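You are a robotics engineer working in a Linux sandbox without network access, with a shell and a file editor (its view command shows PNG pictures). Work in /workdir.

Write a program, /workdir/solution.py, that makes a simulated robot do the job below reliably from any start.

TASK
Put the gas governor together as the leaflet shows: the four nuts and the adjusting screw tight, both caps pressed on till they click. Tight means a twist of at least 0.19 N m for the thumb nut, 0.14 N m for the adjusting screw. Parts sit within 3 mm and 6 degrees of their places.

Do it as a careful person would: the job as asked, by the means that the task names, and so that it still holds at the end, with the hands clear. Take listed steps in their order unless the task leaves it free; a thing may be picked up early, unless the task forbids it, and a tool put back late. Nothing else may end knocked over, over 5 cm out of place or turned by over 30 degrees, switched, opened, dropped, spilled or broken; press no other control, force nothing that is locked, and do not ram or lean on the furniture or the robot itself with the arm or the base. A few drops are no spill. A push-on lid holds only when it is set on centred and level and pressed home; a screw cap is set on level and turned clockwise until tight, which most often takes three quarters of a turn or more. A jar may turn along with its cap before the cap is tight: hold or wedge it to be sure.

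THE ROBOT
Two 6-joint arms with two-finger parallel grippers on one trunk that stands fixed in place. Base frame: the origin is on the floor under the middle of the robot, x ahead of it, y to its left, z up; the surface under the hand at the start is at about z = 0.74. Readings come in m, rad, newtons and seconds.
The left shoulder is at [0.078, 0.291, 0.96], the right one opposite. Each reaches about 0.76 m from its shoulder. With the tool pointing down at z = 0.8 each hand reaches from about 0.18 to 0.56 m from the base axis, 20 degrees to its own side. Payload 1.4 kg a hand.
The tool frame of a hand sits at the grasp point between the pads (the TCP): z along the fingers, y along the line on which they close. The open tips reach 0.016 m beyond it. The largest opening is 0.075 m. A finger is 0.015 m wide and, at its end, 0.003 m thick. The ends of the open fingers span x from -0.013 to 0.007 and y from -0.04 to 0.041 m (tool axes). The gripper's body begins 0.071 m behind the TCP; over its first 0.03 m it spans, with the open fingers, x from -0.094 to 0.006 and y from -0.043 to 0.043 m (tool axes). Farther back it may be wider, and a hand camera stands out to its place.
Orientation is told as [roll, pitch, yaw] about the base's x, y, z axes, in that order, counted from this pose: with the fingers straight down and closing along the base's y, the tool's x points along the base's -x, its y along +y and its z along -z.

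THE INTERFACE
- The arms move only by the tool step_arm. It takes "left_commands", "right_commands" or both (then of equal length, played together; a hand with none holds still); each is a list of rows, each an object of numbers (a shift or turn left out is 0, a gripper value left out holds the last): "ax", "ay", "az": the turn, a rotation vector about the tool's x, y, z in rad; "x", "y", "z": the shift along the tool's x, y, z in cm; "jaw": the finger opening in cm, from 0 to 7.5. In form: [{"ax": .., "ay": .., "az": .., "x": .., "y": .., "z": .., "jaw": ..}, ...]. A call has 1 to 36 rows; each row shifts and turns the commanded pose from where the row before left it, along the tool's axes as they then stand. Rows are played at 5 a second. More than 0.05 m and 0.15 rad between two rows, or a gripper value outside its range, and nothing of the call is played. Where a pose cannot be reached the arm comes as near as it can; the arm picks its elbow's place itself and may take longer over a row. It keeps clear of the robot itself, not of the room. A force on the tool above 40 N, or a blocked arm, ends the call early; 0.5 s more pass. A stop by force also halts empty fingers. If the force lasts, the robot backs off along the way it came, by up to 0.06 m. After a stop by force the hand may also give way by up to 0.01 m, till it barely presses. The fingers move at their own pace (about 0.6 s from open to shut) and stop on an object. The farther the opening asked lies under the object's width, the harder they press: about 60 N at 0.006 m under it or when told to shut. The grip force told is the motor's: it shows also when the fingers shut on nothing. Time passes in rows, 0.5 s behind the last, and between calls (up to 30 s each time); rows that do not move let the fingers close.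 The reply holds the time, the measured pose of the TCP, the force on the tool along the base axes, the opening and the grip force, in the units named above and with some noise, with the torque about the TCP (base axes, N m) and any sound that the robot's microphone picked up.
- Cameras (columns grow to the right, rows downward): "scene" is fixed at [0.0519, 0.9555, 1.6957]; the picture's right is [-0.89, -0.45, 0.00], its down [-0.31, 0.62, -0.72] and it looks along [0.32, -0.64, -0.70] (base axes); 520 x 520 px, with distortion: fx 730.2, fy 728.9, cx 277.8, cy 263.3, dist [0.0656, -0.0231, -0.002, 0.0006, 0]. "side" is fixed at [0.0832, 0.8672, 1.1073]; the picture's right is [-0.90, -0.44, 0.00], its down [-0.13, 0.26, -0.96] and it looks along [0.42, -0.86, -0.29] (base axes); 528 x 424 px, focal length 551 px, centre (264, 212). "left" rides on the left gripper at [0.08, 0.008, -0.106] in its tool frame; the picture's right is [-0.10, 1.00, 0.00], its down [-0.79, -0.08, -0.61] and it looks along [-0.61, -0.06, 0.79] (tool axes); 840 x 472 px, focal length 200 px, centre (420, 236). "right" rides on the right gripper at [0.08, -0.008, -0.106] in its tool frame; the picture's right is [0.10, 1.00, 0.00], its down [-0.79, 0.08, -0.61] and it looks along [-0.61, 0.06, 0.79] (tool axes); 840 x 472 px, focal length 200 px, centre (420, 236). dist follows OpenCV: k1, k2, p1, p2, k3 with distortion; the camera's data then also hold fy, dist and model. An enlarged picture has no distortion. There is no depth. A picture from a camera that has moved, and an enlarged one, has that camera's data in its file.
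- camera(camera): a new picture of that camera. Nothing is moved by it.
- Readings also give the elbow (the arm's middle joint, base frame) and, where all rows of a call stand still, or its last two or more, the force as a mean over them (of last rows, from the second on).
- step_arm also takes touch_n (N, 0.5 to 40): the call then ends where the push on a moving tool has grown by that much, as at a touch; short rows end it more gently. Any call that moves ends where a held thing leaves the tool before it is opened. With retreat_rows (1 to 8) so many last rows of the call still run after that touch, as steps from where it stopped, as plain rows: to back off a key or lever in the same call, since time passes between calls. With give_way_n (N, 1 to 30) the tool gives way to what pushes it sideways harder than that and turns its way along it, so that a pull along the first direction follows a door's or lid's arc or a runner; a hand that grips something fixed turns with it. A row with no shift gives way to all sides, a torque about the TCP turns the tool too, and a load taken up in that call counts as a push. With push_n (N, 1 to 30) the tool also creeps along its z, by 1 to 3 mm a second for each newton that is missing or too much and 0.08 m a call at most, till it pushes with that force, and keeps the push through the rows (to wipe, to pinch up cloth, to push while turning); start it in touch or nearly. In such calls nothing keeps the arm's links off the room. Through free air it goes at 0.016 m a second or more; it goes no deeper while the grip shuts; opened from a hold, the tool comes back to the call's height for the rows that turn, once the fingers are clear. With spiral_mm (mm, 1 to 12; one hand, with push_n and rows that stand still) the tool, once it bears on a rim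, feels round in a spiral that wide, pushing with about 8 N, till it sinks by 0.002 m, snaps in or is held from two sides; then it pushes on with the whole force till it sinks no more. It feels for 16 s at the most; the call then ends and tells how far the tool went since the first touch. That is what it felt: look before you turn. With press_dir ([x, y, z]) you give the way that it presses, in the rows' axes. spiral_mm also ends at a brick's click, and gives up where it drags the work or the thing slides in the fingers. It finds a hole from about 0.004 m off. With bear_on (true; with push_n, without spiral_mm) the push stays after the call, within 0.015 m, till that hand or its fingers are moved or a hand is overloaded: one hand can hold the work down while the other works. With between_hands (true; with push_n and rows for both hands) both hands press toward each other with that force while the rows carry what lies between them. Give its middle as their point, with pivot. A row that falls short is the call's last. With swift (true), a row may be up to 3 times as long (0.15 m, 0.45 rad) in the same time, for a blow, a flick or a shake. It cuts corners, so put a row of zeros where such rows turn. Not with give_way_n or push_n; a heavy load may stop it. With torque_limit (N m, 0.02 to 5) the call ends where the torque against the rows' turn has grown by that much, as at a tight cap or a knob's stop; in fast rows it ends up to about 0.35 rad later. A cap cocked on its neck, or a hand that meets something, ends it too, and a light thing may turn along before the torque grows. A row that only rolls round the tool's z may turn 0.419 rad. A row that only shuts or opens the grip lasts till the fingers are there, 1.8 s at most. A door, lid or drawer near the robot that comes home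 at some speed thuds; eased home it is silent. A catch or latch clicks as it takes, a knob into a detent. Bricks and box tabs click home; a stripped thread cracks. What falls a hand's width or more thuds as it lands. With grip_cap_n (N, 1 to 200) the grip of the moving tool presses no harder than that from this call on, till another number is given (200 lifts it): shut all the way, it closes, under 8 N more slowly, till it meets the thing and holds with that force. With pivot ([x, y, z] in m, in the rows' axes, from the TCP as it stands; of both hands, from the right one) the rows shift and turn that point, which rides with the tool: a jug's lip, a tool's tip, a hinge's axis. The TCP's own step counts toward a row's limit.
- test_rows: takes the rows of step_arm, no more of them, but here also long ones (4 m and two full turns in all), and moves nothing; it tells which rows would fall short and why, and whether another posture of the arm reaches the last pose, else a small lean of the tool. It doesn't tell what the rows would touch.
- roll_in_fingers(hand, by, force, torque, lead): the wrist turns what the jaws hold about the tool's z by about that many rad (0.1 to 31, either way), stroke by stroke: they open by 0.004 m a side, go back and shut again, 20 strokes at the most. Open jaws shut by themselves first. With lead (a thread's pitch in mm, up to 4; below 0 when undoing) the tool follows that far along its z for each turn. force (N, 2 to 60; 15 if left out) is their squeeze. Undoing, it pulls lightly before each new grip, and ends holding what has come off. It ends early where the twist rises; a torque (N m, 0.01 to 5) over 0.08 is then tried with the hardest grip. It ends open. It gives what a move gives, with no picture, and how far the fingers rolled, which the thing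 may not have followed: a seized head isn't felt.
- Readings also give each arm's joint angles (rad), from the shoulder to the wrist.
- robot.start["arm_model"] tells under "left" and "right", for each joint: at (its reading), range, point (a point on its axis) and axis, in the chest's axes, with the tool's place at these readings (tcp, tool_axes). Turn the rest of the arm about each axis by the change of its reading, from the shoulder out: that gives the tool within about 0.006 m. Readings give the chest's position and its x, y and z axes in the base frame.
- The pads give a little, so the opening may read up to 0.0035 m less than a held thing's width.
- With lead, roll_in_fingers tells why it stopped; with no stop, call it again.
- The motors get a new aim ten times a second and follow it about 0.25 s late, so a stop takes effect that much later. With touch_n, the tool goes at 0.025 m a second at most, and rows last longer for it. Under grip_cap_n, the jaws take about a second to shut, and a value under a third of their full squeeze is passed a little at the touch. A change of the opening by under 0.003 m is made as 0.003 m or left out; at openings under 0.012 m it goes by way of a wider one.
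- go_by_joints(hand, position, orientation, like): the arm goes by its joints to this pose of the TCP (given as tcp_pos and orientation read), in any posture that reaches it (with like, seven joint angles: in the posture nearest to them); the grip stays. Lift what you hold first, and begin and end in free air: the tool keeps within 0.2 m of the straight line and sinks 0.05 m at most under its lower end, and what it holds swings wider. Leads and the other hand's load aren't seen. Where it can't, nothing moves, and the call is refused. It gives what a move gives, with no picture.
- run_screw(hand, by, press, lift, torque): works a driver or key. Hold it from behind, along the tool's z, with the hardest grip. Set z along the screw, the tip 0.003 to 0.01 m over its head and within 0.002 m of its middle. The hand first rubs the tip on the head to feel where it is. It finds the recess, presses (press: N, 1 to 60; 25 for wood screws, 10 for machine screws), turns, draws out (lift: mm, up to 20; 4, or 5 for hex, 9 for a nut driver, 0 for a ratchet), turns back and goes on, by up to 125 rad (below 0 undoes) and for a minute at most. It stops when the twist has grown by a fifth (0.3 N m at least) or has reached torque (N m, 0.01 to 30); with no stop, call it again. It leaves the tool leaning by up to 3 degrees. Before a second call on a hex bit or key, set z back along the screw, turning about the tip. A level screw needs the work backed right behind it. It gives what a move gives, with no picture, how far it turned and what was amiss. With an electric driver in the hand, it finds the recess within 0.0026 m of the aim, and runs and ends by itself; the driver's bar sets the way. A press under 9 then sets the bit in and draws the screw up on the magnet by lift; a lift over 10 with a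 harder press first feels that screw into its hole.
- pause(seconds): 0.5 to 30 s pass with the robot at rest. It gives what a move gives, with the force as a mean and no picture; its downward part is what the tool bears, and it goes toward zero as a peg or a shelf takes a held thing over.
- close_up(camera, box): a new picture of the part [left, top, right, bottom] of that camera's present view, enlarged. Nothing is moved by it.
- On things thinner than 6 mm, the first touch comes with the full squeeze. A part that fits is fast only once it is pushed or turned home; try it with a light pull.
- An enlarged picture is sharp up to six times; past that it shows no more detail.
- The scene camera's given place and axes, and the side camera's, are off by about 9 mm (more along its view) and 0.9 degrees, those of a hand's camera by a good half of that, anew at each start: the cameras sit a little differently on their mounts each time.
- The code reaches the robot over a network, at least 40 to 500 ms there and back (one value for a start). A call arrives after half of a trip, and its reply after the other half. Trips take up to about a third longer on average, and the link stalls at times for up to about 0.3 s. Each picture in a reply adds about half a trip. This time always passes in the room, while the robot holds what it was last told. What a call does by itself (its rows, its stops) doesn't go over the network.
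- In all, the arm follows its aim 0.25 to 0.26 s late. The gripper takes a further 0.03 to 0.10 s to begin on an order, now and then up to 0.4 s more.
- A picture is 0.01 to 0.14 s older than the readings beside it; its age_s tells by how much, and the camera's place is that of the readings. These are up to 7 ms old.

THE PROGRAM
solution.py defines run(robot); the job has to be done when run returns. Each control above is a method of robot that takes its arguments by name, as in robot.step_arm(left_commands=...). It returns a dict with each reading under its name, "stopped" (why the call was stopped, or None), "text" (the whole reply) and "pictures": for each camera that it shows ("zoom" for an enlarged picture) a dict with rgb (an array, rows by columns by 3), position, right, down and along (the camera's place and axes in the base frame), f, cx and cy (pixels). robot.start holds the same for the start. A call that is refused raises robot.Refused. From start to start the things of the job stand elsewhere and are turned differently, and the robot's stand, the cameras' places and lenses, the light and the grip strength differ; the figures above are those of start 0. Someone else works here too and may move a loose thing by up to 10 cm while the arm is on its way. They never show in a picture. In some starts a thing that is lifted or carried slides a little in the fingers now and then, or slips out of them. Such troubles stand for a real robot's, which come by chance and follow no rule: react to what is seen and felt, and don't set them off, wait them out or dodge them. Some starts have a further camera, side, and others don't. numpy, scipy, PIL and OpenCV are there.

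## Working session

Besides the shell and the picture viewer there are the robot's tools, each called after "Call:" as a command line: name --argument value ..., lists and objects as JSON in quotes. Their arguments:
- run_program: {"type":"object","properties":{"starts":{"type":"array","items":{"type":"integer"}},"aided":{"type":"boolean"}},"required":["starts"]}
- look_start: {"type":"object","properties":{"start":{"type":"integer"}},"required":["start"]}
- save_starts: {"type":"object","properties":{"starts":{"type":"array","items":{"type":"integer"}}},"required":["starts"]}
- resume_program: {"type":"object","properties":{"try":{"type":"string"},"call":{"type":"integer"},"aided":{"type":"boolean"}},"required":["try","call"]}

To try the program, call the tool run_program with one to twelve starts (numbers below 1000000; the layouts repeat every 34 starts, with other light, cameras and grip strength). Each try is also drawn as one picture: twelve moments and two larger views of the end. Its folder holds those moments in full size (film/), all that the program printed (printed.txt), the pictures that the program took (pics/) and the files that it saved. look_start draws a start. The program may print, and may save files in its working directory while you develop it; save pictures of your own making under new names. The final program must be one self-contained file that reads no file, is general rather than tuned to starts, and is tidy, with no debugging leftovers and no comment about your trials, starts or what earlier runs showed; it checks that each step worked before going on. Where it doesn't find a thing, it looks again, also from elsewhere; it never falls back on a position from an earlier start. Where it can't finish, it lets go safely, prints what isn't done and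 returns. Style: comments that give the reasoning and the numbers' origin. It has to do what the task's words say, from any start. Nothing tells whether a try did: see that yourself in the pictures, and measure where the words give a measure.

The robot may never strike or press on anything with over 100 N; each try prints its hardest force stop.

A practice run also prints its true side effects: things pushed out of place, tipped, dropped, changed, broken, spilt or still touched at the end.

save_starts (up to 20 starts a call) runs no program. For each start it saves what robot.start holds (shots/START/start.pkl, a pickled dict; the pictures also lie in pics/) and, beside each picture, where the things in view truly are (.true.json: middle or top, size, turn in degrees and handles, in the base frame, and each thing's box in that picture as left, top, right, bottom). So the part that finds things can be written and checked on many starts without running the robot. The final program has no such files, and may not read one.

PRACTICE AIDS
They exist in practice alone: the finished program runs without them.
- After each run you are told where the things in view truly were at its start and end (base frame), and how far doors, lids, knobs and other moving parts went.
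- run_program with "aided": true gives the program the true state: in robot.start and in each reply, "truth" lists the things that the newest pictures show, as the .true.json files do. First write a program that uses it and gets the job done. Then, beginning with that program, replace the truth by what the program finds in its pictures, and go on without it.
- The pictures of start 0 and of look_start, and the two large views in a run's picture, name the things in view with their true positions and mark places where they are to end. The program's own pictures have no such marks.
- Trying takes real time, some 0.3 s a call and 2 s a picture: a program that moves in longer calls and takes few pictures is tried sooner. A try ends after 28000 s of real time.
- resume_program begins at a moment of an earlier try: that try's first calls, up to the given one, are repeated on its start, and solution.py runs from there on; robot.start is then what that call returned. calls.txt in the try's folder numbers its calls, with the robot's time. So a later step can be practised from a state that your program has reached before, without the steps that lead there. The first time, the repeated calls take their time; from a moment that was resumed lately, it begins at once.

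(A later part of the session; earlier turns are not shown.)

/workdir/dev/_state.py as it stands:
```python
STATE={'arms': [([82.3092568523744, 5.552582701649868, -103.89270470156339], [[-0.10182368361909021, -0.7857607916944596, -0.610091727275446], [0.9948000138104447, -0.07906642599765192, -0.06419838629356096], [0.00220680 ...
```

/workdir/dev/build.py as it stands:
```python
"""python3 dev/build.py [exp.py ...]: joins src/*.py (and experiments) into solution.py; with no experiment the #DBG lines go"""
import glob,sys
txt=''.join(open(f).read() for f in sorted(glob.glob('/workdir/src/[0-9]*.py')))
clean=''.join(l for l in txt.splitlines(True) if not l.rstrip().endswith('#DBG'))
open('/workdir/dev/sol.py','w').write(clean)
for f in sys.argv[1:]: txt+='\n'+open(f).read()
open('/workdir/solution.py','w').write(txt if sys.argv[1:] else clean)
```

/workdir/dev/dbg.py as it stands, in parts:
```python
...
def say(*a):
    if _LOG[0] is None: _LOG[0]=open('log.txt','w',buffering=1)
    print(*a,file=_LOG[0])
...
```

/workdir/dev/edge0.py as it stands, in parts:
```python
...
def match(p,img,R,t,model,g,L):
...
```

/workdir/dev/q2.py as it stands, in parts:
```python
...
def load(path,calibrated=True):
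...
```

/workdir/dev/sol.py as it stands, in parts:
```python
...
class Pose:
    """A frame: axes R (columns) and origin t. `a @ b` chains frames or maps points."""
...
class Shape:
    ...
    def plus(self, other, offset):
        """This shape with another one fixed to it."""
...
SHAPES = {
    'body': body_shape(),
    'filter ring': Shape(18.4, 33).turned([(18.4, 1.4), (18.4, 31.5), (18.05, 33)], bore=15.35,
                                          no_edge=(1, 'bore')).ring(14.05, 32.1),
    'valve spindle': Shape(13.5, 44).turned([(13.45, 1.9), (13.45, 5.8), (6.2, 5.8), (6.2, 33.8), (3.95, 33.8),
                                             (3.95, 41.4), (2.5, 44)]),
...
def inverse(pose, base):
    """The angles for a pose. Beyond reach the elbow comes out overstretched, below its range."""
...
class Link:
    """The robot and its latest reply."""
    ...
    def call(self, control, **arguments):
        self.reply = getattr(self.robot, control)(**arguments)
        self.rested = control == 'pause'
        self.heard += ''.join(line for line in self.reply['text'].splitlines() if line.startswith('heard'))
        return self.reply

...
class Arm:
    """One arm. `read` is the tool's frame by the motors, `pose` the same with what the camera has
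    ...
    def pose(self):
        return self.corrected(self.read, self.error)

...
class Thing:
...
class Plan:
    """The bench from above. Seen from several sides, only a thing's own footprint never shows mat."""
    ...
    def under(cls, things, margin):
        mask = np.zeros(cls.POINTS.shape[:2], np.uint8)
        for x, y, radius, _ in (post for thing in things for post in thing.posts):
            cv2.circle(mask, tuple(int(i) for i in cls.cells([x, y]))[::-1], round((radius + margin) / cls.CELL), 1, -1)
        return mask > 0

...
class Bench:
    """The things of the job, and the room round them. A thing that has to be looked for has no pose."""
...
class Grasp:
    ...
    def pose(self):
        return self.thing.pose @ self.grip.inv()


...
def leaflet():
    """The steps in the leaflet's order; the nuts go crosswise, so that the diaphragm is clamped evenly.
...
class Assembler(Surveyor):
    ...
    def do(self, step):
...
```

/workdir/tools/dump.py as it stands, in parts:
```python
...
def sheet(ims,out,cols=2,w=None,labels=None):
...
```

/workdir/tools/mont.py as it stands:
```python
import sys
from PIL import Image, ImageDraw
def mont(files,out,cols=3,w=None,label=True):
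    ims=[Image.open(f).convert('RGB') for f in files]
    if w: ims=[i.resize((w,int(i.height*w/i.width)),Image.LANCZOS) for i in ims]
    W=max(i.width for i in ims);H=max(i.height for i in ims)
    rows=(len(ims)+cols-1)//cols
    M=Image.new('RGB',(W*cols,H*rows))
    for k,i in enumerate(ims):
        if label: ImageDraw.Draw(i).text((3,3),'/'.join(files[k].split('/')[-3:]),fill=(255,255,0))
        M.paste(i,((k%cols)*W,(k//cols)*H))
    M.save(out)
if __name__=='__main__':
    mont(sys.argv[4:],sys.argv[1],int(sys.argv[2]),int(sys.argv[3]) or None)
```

```bash
cd /workdir; sed -n '/STEP diaphragm/,$p' runs/027_start7/log.txt | grep -v -E 'surveyed|File|^    ' | cut -c1-150 | head -24; sed -n '/STEP diaphragm/,$p' runs/027_start3/log.txt | grep -v -E 'surveyed|File|^    ' | cut -c1-150 | head -20; grep -h -E 'body' runs/027_start{3,10,14}/log.txt | grep -E 'inspect' ; grep -h 'w5\.' runs/027_start{3,10,14}/log.txt | cut -c1-100
cat > dev/maps.py <<'E'
import pickle,sys,glob,numpy as np,cv2
from sol import *
sys.path.insert(0,'/workdir/tools');from dump import sheet
ims=[]
for r in sys.argv[1:]:
    D=pickle.load(open(sorted(glob.glob(f'/workdir/runs/{r}/state/*.pkl'))[0],'rb'));m,u=[a.astype('f4') for a in D['maps']]
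    im=np.zeros((*m.shape,3),np.uint8)+90;im[m>0]=(60,140,60);im[m>85]=(90,190,90);im[u<0]=(200,60,60);im[(u>165)&(m>85)]=(150,230,150)
    im[Plan.under([Thing(n,Pose(*p)) for n,p in D['things'] if p],0)]=(255,255,255)
    ims.append(im[::-1,::-1])
sheet(ims,'/workdir/view/a.png',3,600,sys.argv[1:])
E
cd dev; python3 maps.py 027_start{12,14,17,10,7,3}
```

```text
STEP diaphragm 298.5
#52 observe diaphragm 0.64/333 [ 4.21 -2.01 -0.29]
#53 observe diaphragm 0.62/310 [ 6.69 -1.99  1.22]
TROUBLE the diaphragm or something near it stopped the fingers 315.9
#54 examine diaphragm 0.62/353 [564.01 261.40 739.44   0.38   0.62]
STEP diaphragm 374.0
#55 observe diaphragm 0.65/331 [ 5.92 -2.99  0.11]
#56 observe diaphragm 0.26/307 [ 8.33 -1.35  2.16]
TROUBLE the diaphragm is not where it was 388.0
#57 examine diaphragm 0.20/354 [ 675.30 -350.60  738.92    0.12    0.20]
#58 examine diaphragm 0.62/353 [563.71 261.31 739.48   0.38   0.62]
STEP diaphragm 447.3
#59 observe diaphragm 0.65/333 [ 4.36 -2.17 -0.61]
#60 observe diaphragm 0.61/312 [ 6.49 -0.28  1.49]
t468 l shut p [572.46 257.97 761.95] F [-1.10  0.20 -0.10] w25.2 g2 
#61 inspect diaphragm 0.48/282 [ 1.57 -1.80 -0.86  0.06  0.64  0.89]
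#62 inspect diaphragm 0.20/287 [-5.69 -0.47  1.31 -0.01  0.58 -4.57]
TROUBLE the diaphragm has shifted in the fingers 477.9
#63 inspect diaphragm 0.21/285 [-3.48  0.05  2.03 -0.80 -1.90 -1.10]
FAILED Trouble('the diaphragm has shifted in the fingers') 483.6 real 329
ouble(f'the {thing.name} has shifted in the fingers')
<run_path>.Trouble: the diaphragm has shifted in the fingers

During handling of the above exception, another exception occurred:
STEP diaphragm 396.6
#61 observe diaphragm 0.68/312 [9.38 1.88 1.92]
#62 observe diaphragm 0.65/305 [ 4.96  1.99 -3.45]
TROUBLE the diaphragm or something near it stopped the fingers 419.7
#63 examine diaphragm 0.69/352 [517.86 475.81 743.26   0.38   0.69]
STEP diaphragm 485.9
#64 observe diaphragm 0.73/321 [11.54  5.53  1.83]
TROUBLE the diaphragm has moved 496.0
STEP diaphragm 496.0
#65 observe diaphragm 0.73/344 [2.88 1.56 2.81]
#66 observe diaphragm 0.41/262 [8.63 1.85 6.53]
t520 l shut p [500.36 467.43 819.10] F [-2.30 -0.20  0.30] w0.0 g45 
TROUBLE the diaphragm is not in the fingers 522.4
  >> t526 stops so far: 1
  STOP t526 stopped in row 8 (left hand): the arm was blocked; the commanded pose is now the measured one
TROUBLE the left arm met something on its way 526.5
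FAILED Trouble('the left arm met something on its way') 526.5 real 336
Traceback (most recent call last):
<run_path>.Trouble: the left arm met something on its way

#32 inspect body 0.82/422 [ 0.77 -1.21  0.87  0.77  0.15 -0.42]
#33 inspect body 0.81/423 [-3.28  0.15  0.40  0.25 -1.15  2.25]
#37 inspect body 0.84/395 [ 0.12 -1.93  1.04  0.59  0.30 -0.90]
#38 inspect body 0.42/393 [ 8.59 -0.13  0.32  1.08  1.46 -4.70]
#31 inspect body 0.75/433 [-2.96  1.47  1.40 -0.96 -0.64 -1.91]
#32 inspect body 0.73/425 [-2.81  1.10  1.30 -1.35 -0.40 -2.62]
t244 l shut p [295.20 113.53 806.45] F [0.30 0.20 1.20] w5.2 g58 
t262 l lower p [355.00 119.72 806.40] F [-0.50  0.10  0.00] w5.2 g58 stopped in row 10 (left hand): 
t263 l lower p [355.00 119.64 806.21] F [-2.30  2.00  0.70] w5.2 g58 stopped in row 5 (left hand): t
t236 r shut p [466.02  -6.99 807.97] F [ 0.50  1.10 -0.40] w5.5 g54 
t250 r lower p [387.86 -24.30 807.44] F [-3.00 -1.20 -2.30] w5.5 g54 stopped in row 6 (right hand): 
t252 r lower p [388.06 -24.20 807.24] F [ 0.00  1.70 -0.20] w5.5 g54 stopped in row 6 (right hand): 
t188 l shut p [593.53 180.47 805.46] F [-0.10 -0.20  1.00] w5.3 g53 
t204 l lower p [342.80 476.85 807.70] F [ 2.20 -1.40 -0.50] w5.5 g53 stopped in row 7 (left hand): t
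t205 l lower p [342.60 476.66 807.44] F [ 2.40 -1.20  3.90] w5.5 g53 stopped in row 4 (left hand): t
```

View /workdir/view/a.png

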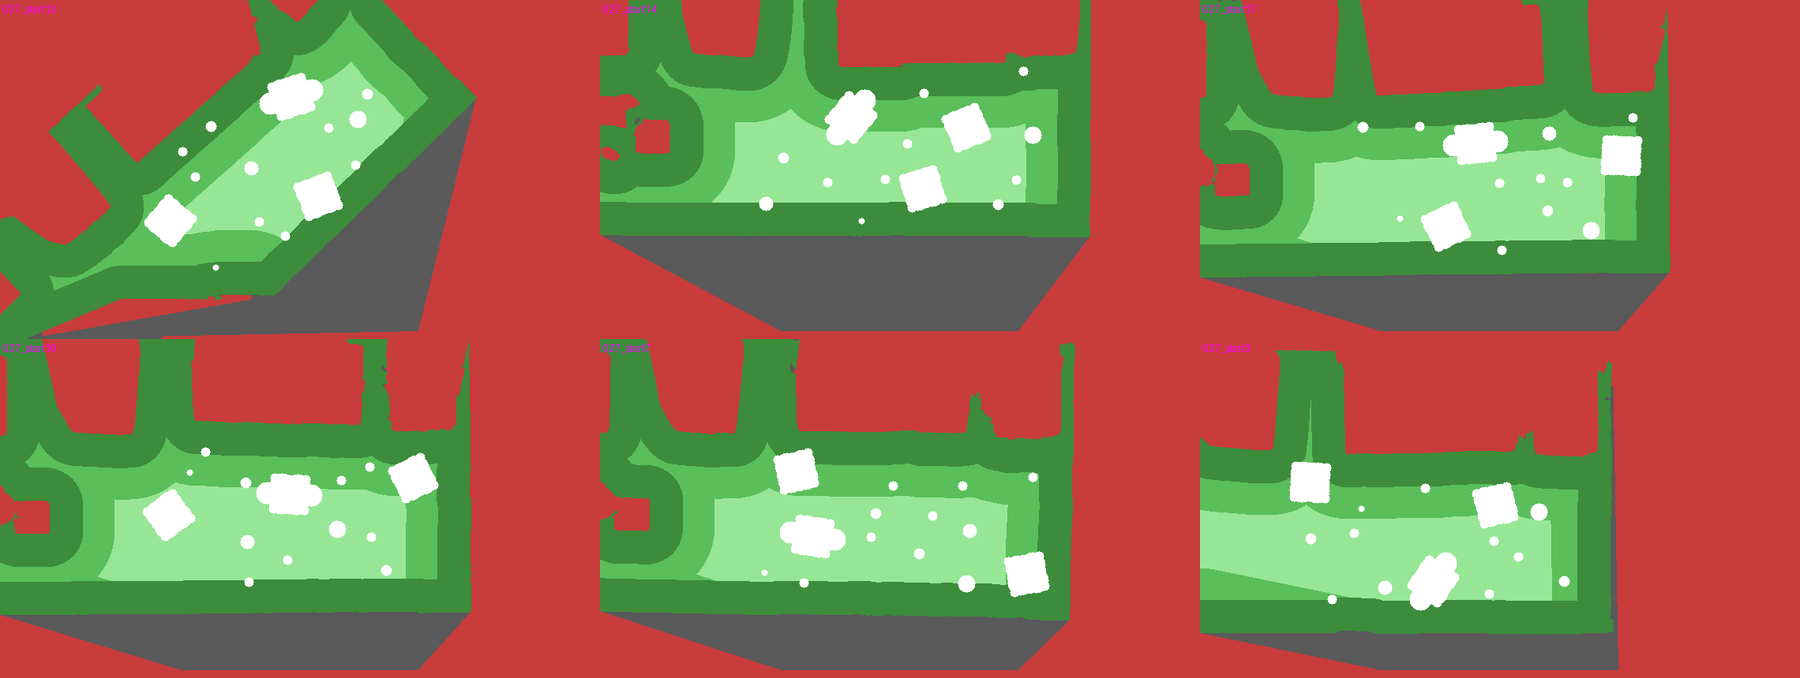

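```bash
cd /workdir; ls runs/027_start7 runs/027_start7/film | head -40; grep -n -E '^ *[0-9]+ +(30[0-9]|31[0-7])\.' runs/027_start7/calls.txt | cut -c1-200; python3 tools/mont.py view/a.png 3 560 runs/027_start7/dbg/0{52,53,56,62}.jpg runs/027_start3/dbg/0{62,66}.jpg
```

```text
runs/027_start7:
calls.txt
dbg
film
film.png
log.txt
pics
printed.txt
solution.py
state

runs/027_start7/film:
00_0s.png
01_22s.png
02_48s.png
03_73s.png
04_100s.png
05_127s.png
06_168s.png
07_210s.png
08_263s.png
09_325s.png
10_404s.png
11_484s.png
238:238 301.3 s step_arm
239:239 304.2 s step_arm
240:240 305.3 s pause
241:241 305.5 s camera
242:242 307.1 s step_arm
243:243 308.2 s pause
244:244 308.3 s close_up
245:245 309.3 s step_arm
246:246 310.1 s step_arm
247:247 311.0 s step_arm
248:248 311.8 s step_arm
249:249 312.9 s pause
250:250 313.1 s close_up
251:251 315.0 s step_arm
252:252 315.9 s step_arm
253:253 317.2 s step_arm
```

View /workdir/view/a.png

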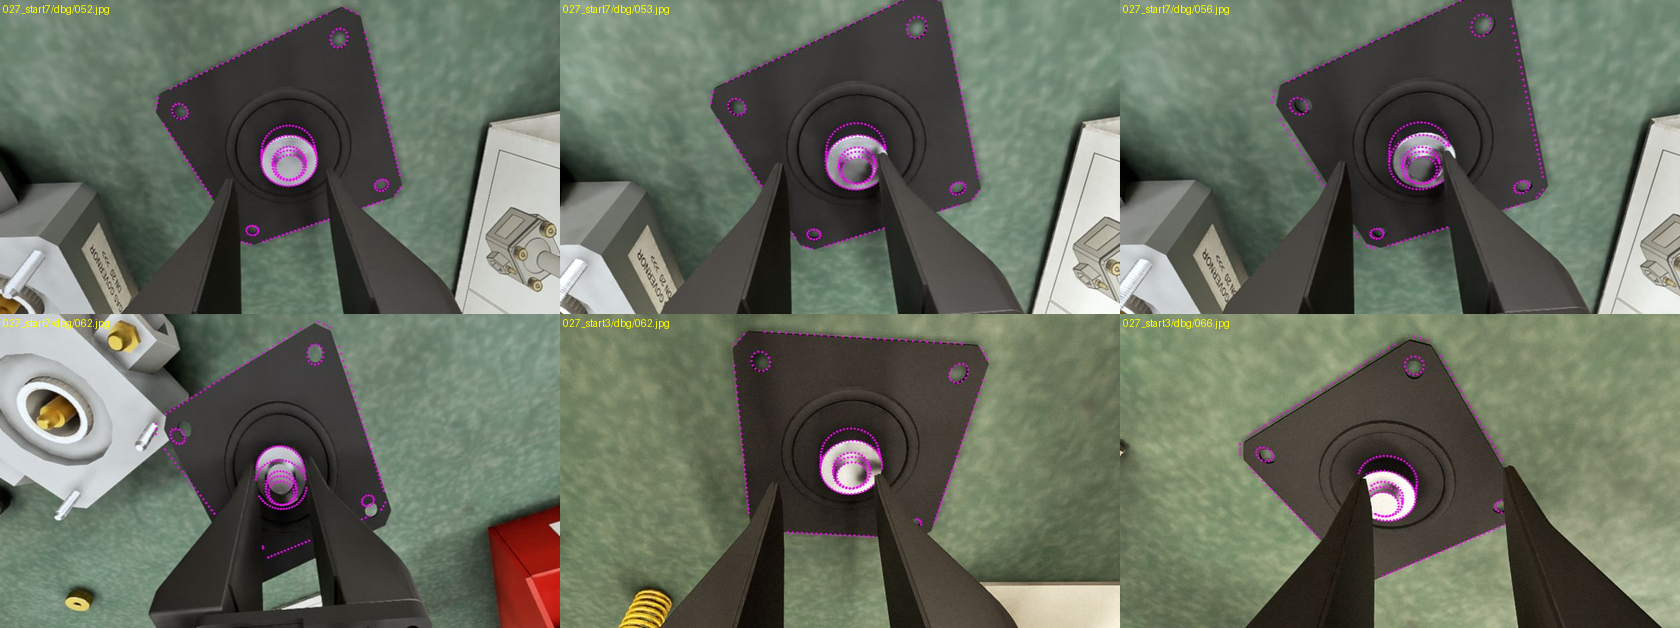

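View /workdir/runs/027_start7/film.png

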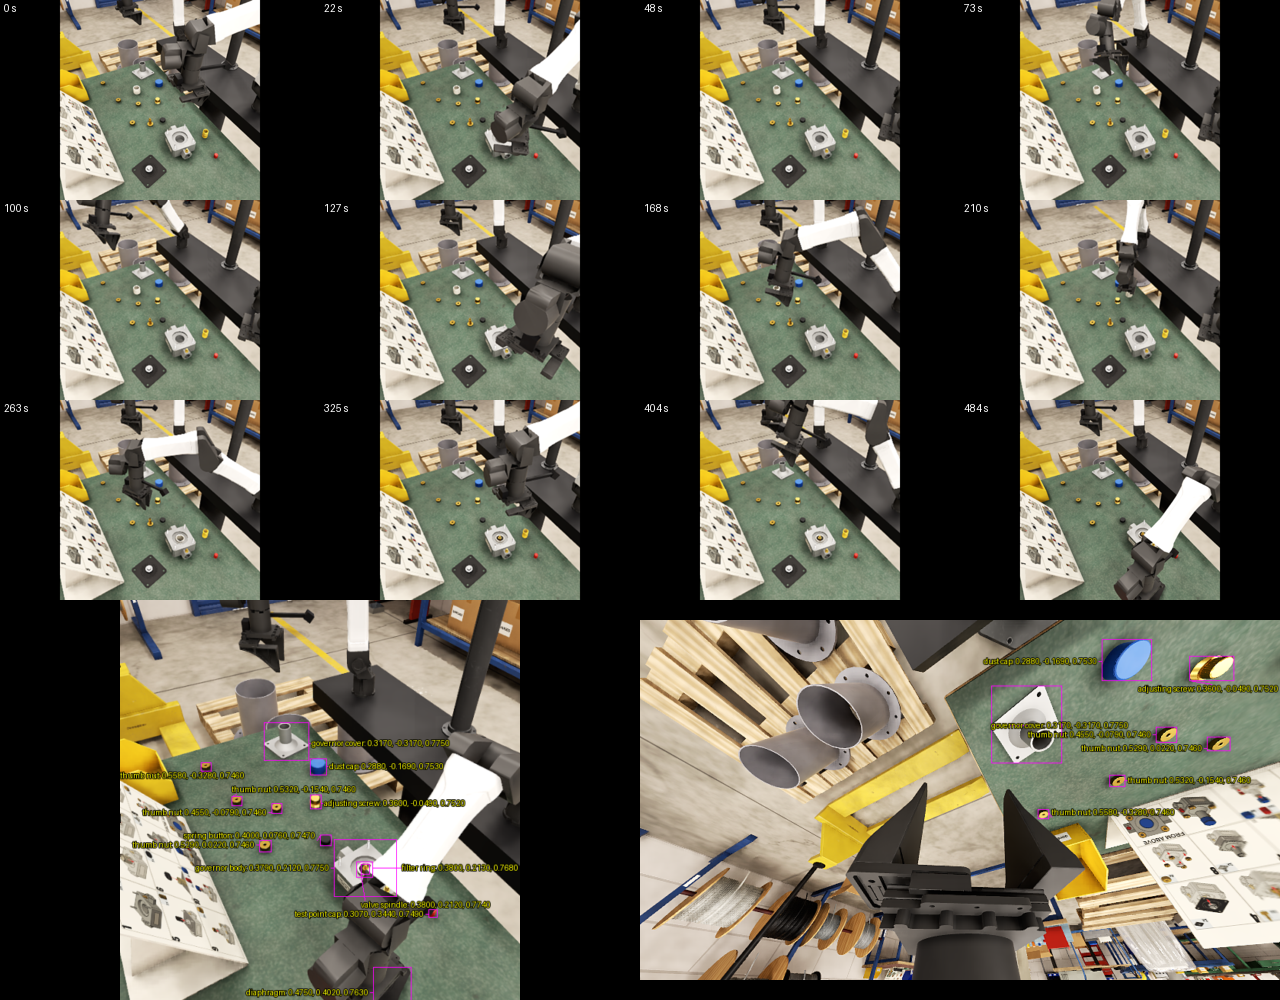

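```bash
cd /workdir; cat > dev/resume.py <<'E'
"""python3 dev/resume.py RUN TIME : writes dev/_state.py from the dump at that time, prints the call number"""
import sys,re,pickle,zlib,base64,glob,numpy as np
run,t=sys.argv[1],int(sys.argv[2])
f=min(glob.glob(f'/workdir/runs/{run}/state/*.pkl'),key=lambda f:abs(int(f[-8:-4])-t))
D=pickle.load(open(f,'rb'));D['maps']=[np.clip(m[::3,::3]/2,-120,120).astype('i1') for m in D['maps']]
calls=[l.split() for l in open(f'/workdir/runs/{run}/calls.txt') if re.match(r'\s*\d+ ',l)]
print([' '.join(c) for c in calls if abs(float(c[1])-D['t'])<1.2],D['t'],len(D['steps']))
open('/workdir/dev/_state.py','w').write('STATE=%r\n'%base64.b64encode(zlib.compress(pickle.dumps(D))))
E
cat >> dev/dbg.py <<'E'
def restore(robot):
    import zlib,base64
    D=_pk.loads(zlib.decompress(base64.b64decode(STATE)))
    H=Assembler.__new__(Assembler);H.link=Link(robot);H.bench=Bench();H.reserved=[];H.arms=[]
    for name,(t,R,e,lens) in zip(('left','right'),D['arms']):
        a=Arm.__new__(Arm);a.link,a.name,a.side=H.link,name,1 if name=='left' else -1
        a.base=np.array([60.,300.*a.side]);a.mount=Pose(t,R);a.error=np.array(e);a.lens=lens;a.held=a.grip=None;H.arms.append(a)
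    H.active={'left':H.arms[0],'right':H.arms[1],None:None}[D['active']]
    H.bench.things=[Thing(n,p and Pose(*p)) for n,p in D['things']];b=H.bench.body=H.bench.things[0]
    H.bench.on_mat,H.bench.unblocked=[cv2.resize(m.astype('f4')*2,None,fx=3,fy=3)[1:,1:][:430,:760] for m in D['maps']]
    S=leaflet();k=len(S)-len(D['steps']);H.steps=S[k:]
    for s in S[:k]: b.shape=b.shape.plus(SHAPES[s.name],(*s.at,s.seat))
    for s,(p,t) in zip(H.steps,D['steps']): s.placed,s.turned=p,t
    H.calibrate=lambda:None;H.link.call('pause',seconds=.5)
    return H
E
cat > dev/e10.py <<'E'
def run(robot):
    H=restore(robot);a=H.arms[0]
    c0=Link.call
    def c(self,control,**k):
        r=c0(self,control,**k)
        if control=='step_arm': say('t%.0f'%r['time_s'],'J',np.array(r['left_joint angles']),'inv',inverse(a.read,a.base),'p',a.pose.t,'lean %.1f'%math.degrees(math.acos(-a.pose.R[2,2])),[l for l in r['text'].split('\n') if 'short' in l])
        return r
    Link.call=c
    say(robot.start.get('arm_model',{}).get('left'))
    try: H.do(H.steps[0])
    except Trouble as e: say(e)
E
python3 dev/resume.py 027_start7 298; python3 dev/build.py dev/_state.py dev/dbg.py dev/e10.py
```

```text
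['233 297.3 s step_arm', '234 298.5 s pause', '235 298.6 s close_up', '236 299.0 s close_up', '237 299.4 s camera'] 298.5 11
```

Call:
resume_program --try "027_start7" --call 234

```text
start 7: the program ran to its end; ended at 322 s after 22 calls; force stops 0; side effects: gv diaphragm is still touched; picture: runs/028_start7/film.png
truly, at the start (base frame, m): governor body middle [0.4, 0.222, 0.775], turned 82.0 degrees; filter ring middle [0.421, -0.173, 0.756], turned -100.0 degrees; valve spindle middle [0.46, 0.065, 0.762], turned 25.0 degrees; diaphragm middle [0.563, 0.265, 0.75], turned -167.0 degrees; spring middle [0.282, 0.241, 0.759], turned -97.0 degrees; spring button middle [0.4, 0.076, 0.747], turned -71.0 degrees; governor cover middle [0.317, -0.317, 0.775], turned -168.0 degrees; thumb nut middle [0.455, -0.079, 0.746], turned 56.0 degrees; thumb nut middle [0.532, -0.154, 0.746], turned -5.0 degrees; thumb nut middle [0.529, 0.022, 0.746], turned 93.0 degrees; thumb nut middle [0.558, -0.328, 0.746], turned 78.0 degrees; adjusting screw middle [0.36, -0.049, 0.752], turned -90.0 degrees; dust cap middle [0.288, -0.169, 0.753], turned -107.0 degrees; test point cap middle [0.307, 0.344, 0.749], turned -157.0 degrees
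truly, at the end (base frame, m): governor body middle [0.4, 0.222, 0.775], turned 82.0 degrees; filter ring middle [0.401, 0.222, 0.768], turned -31.0 degrees; valve spindle middle [0.401, 0.222, 0.774], turned 67.0 degrees; diaphragm middle [0.582, 0.261, 0.765], turned -168.0 degrees; spring middle [0.282, 0.241, 0.759], turned -97.0 degrees; spring button middle [0.4, 0.076, 0.747], turned -71.0 degrees; governor cover middle [0.317, -0.317, 0.775], turned -168.0 degrees; thumb nut middle [0.455, -0.079, 0.746], turned 56.0 degrees; thumb nut middle [0.532, -0.154, 0.746], turned -5.0 degrees; thumb nut middle [0.529, 0.022, 0.746], turned 93.0 degrees; thumb nut middle [0.558, -0.328, 0.746], turned 78.0 degrees; adjusting screw middle [0.36, -0.049, 0.752], turned -90.0 degrees; dust cap middle [0.288, -0.169, 0.753], turned -107.0 degrees; test point cap middle [0.307, 0.344, 0.749], turned -157.0 degrees; governor leaflet middle [0.758, 0.052, 0.873], turned -90.0 degrees; parts bin middle [0.77, 0.49, 0.8], turned -94.0 degrees
```

```bash
cd /workdir; cut -c1-200 runs/028_start7/log.txt | head -30; python3 -c "
import pickle;s=pickle.load(open('shots/7/start.pkl','rb'));print([j['range'] for j in s['arm_model']['left']['joints']])"
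```

```text
{'at': [0.28274, 0.2344, 0.0, 1.59139, 1.32087, 1.57568, 0.2796], 'range': [[-2.58309, 3.01942], [-1.53589, 2.05949], [0.0, 0.0], [0.03491, 3.05433], [-1.53589, 1.53589], [0.03491, 3.10669], [-2.05949
t301 J [0.25 0.63 0.00 1.53 1.06 1.64 0.04] inv [-0.25  0.63  1.53  1.06  0.06  0.05] p [397.65 220.02 847.07] lean 0.9 []
t304 J [ 0.17  1.18  0.00  0.54  1.52  1.63 -1.33] inv [-0.17  1.18  0.53  1.52  0.06 -1.34] p [549.02 262.05 848.84] lean 0.8 []
t307 J [ 0.16  1.28  0.00  0.55  1.38  1.63 -1.34] inv [-0.16  1.28  0.55  1.38  0.06 -1.34] p [564.55 262.82 794.44] lean 0.4 []
#1 observe diaphragm 0.66/333 [ 5.31 -1.82 -0.45]
t309 J [ 0.16  1.37  0.00  0.43  1.43  1.63 -1.35] inv [-0.16  1.38  0.41  1.44  0.06 -1.35] p [564.81 262.05 775.21] lean 1.2 []
t310 J [ 0.17  1.36  0.00  0.42  1.42  1.63 -1.35] inv [-0.17  1.37  0.40  1.43  0.06 -1.35] p [572.91 259.60 783.67] lean 0.9 []
t311 J [ 0.16  1.34  0.00  0.46  1.39  1.63 -1.35] inv [-0.16  1.35  0.45  1.40  0.06 -1.34] p [573.09 260.55 785.33] lean 1.3 []
t312 J [ 0.16  1.41  0.00  0.37  1.47  1.63 -1.34] inv [-0.16  1.41  0.38  1.47  0.06 -1.34] p [561.11 263.04 772.57] lean 2.3 []
#2 observe diaphragm 0.62/304 [ 9.02 -2.08  1.71]
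t314 J [ 0.16  1.47  0.00  0.30  1.46  1.63 -1.34] inv [-0.17  1.47  0.31  1.46  0.06 -1.34] p [566.97 260.98 758.63] lean 1.3 []
t315 J [ 0.17  1.42  0.00  0.37  1.41  1.63 -1.35] inv [-0.17  1.44  0.34  1.42  0.06 -1.35] p [575.43 258.80 765.95] lean 0.9 []
t317 J [ 0.17  1.46  0.00  0.32  1.45  1.63 -1.35] inv [-0.17  1.47  0.30  1.46  0.06 -1.35] p [570.10 259.71 759.72] lean 0.6 []
t318 J [ 0.16  1.45  0.00  0.29  1.43  1.63 -1.34] inv [-0.16  1.46  0.28  1.44  0.06 -1.34] p [580.81 259.25 769.56] lean 2.2 []
t320 J [ 0.16  1.45  0.00  0.26  1.44  1.63 -1.34] inv [-0.16  1.43  0.31  1.42  0.06 -1.34] p [584.87 259.21 778.04] lean 3.4 []
t320 l shut p [584.87 259.21 778.04] F [-1.50 -1.90 12.70] w25.3 g10 
t321 J [ 0.16  1.47  0.00  0.27  1.50  1.63 -1.34] inv [-0.16  1.48  0.24  1.51  0.06 -1.34] p [566.52 261.51 766.81] lean 1.4 []
#3 inspect diaphragm 0.15/286 [-3.51  7.29 -9.45 -1.14  0.56 -0.00]
the diaphragm has shifted in the fingersTraceback (most recent call last):
  File "<string>", line 2, in <module>
    import pickle;s=pickle.load(open('shots/7/start.pkl','rb'));print([j['range'] for j in s['arm_model']['left']['joints']])
                                                                                           ~~~~~~~~~~~~~~~~~~~~~~^^^^^^^^^^
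KeyError: 'joints'
```

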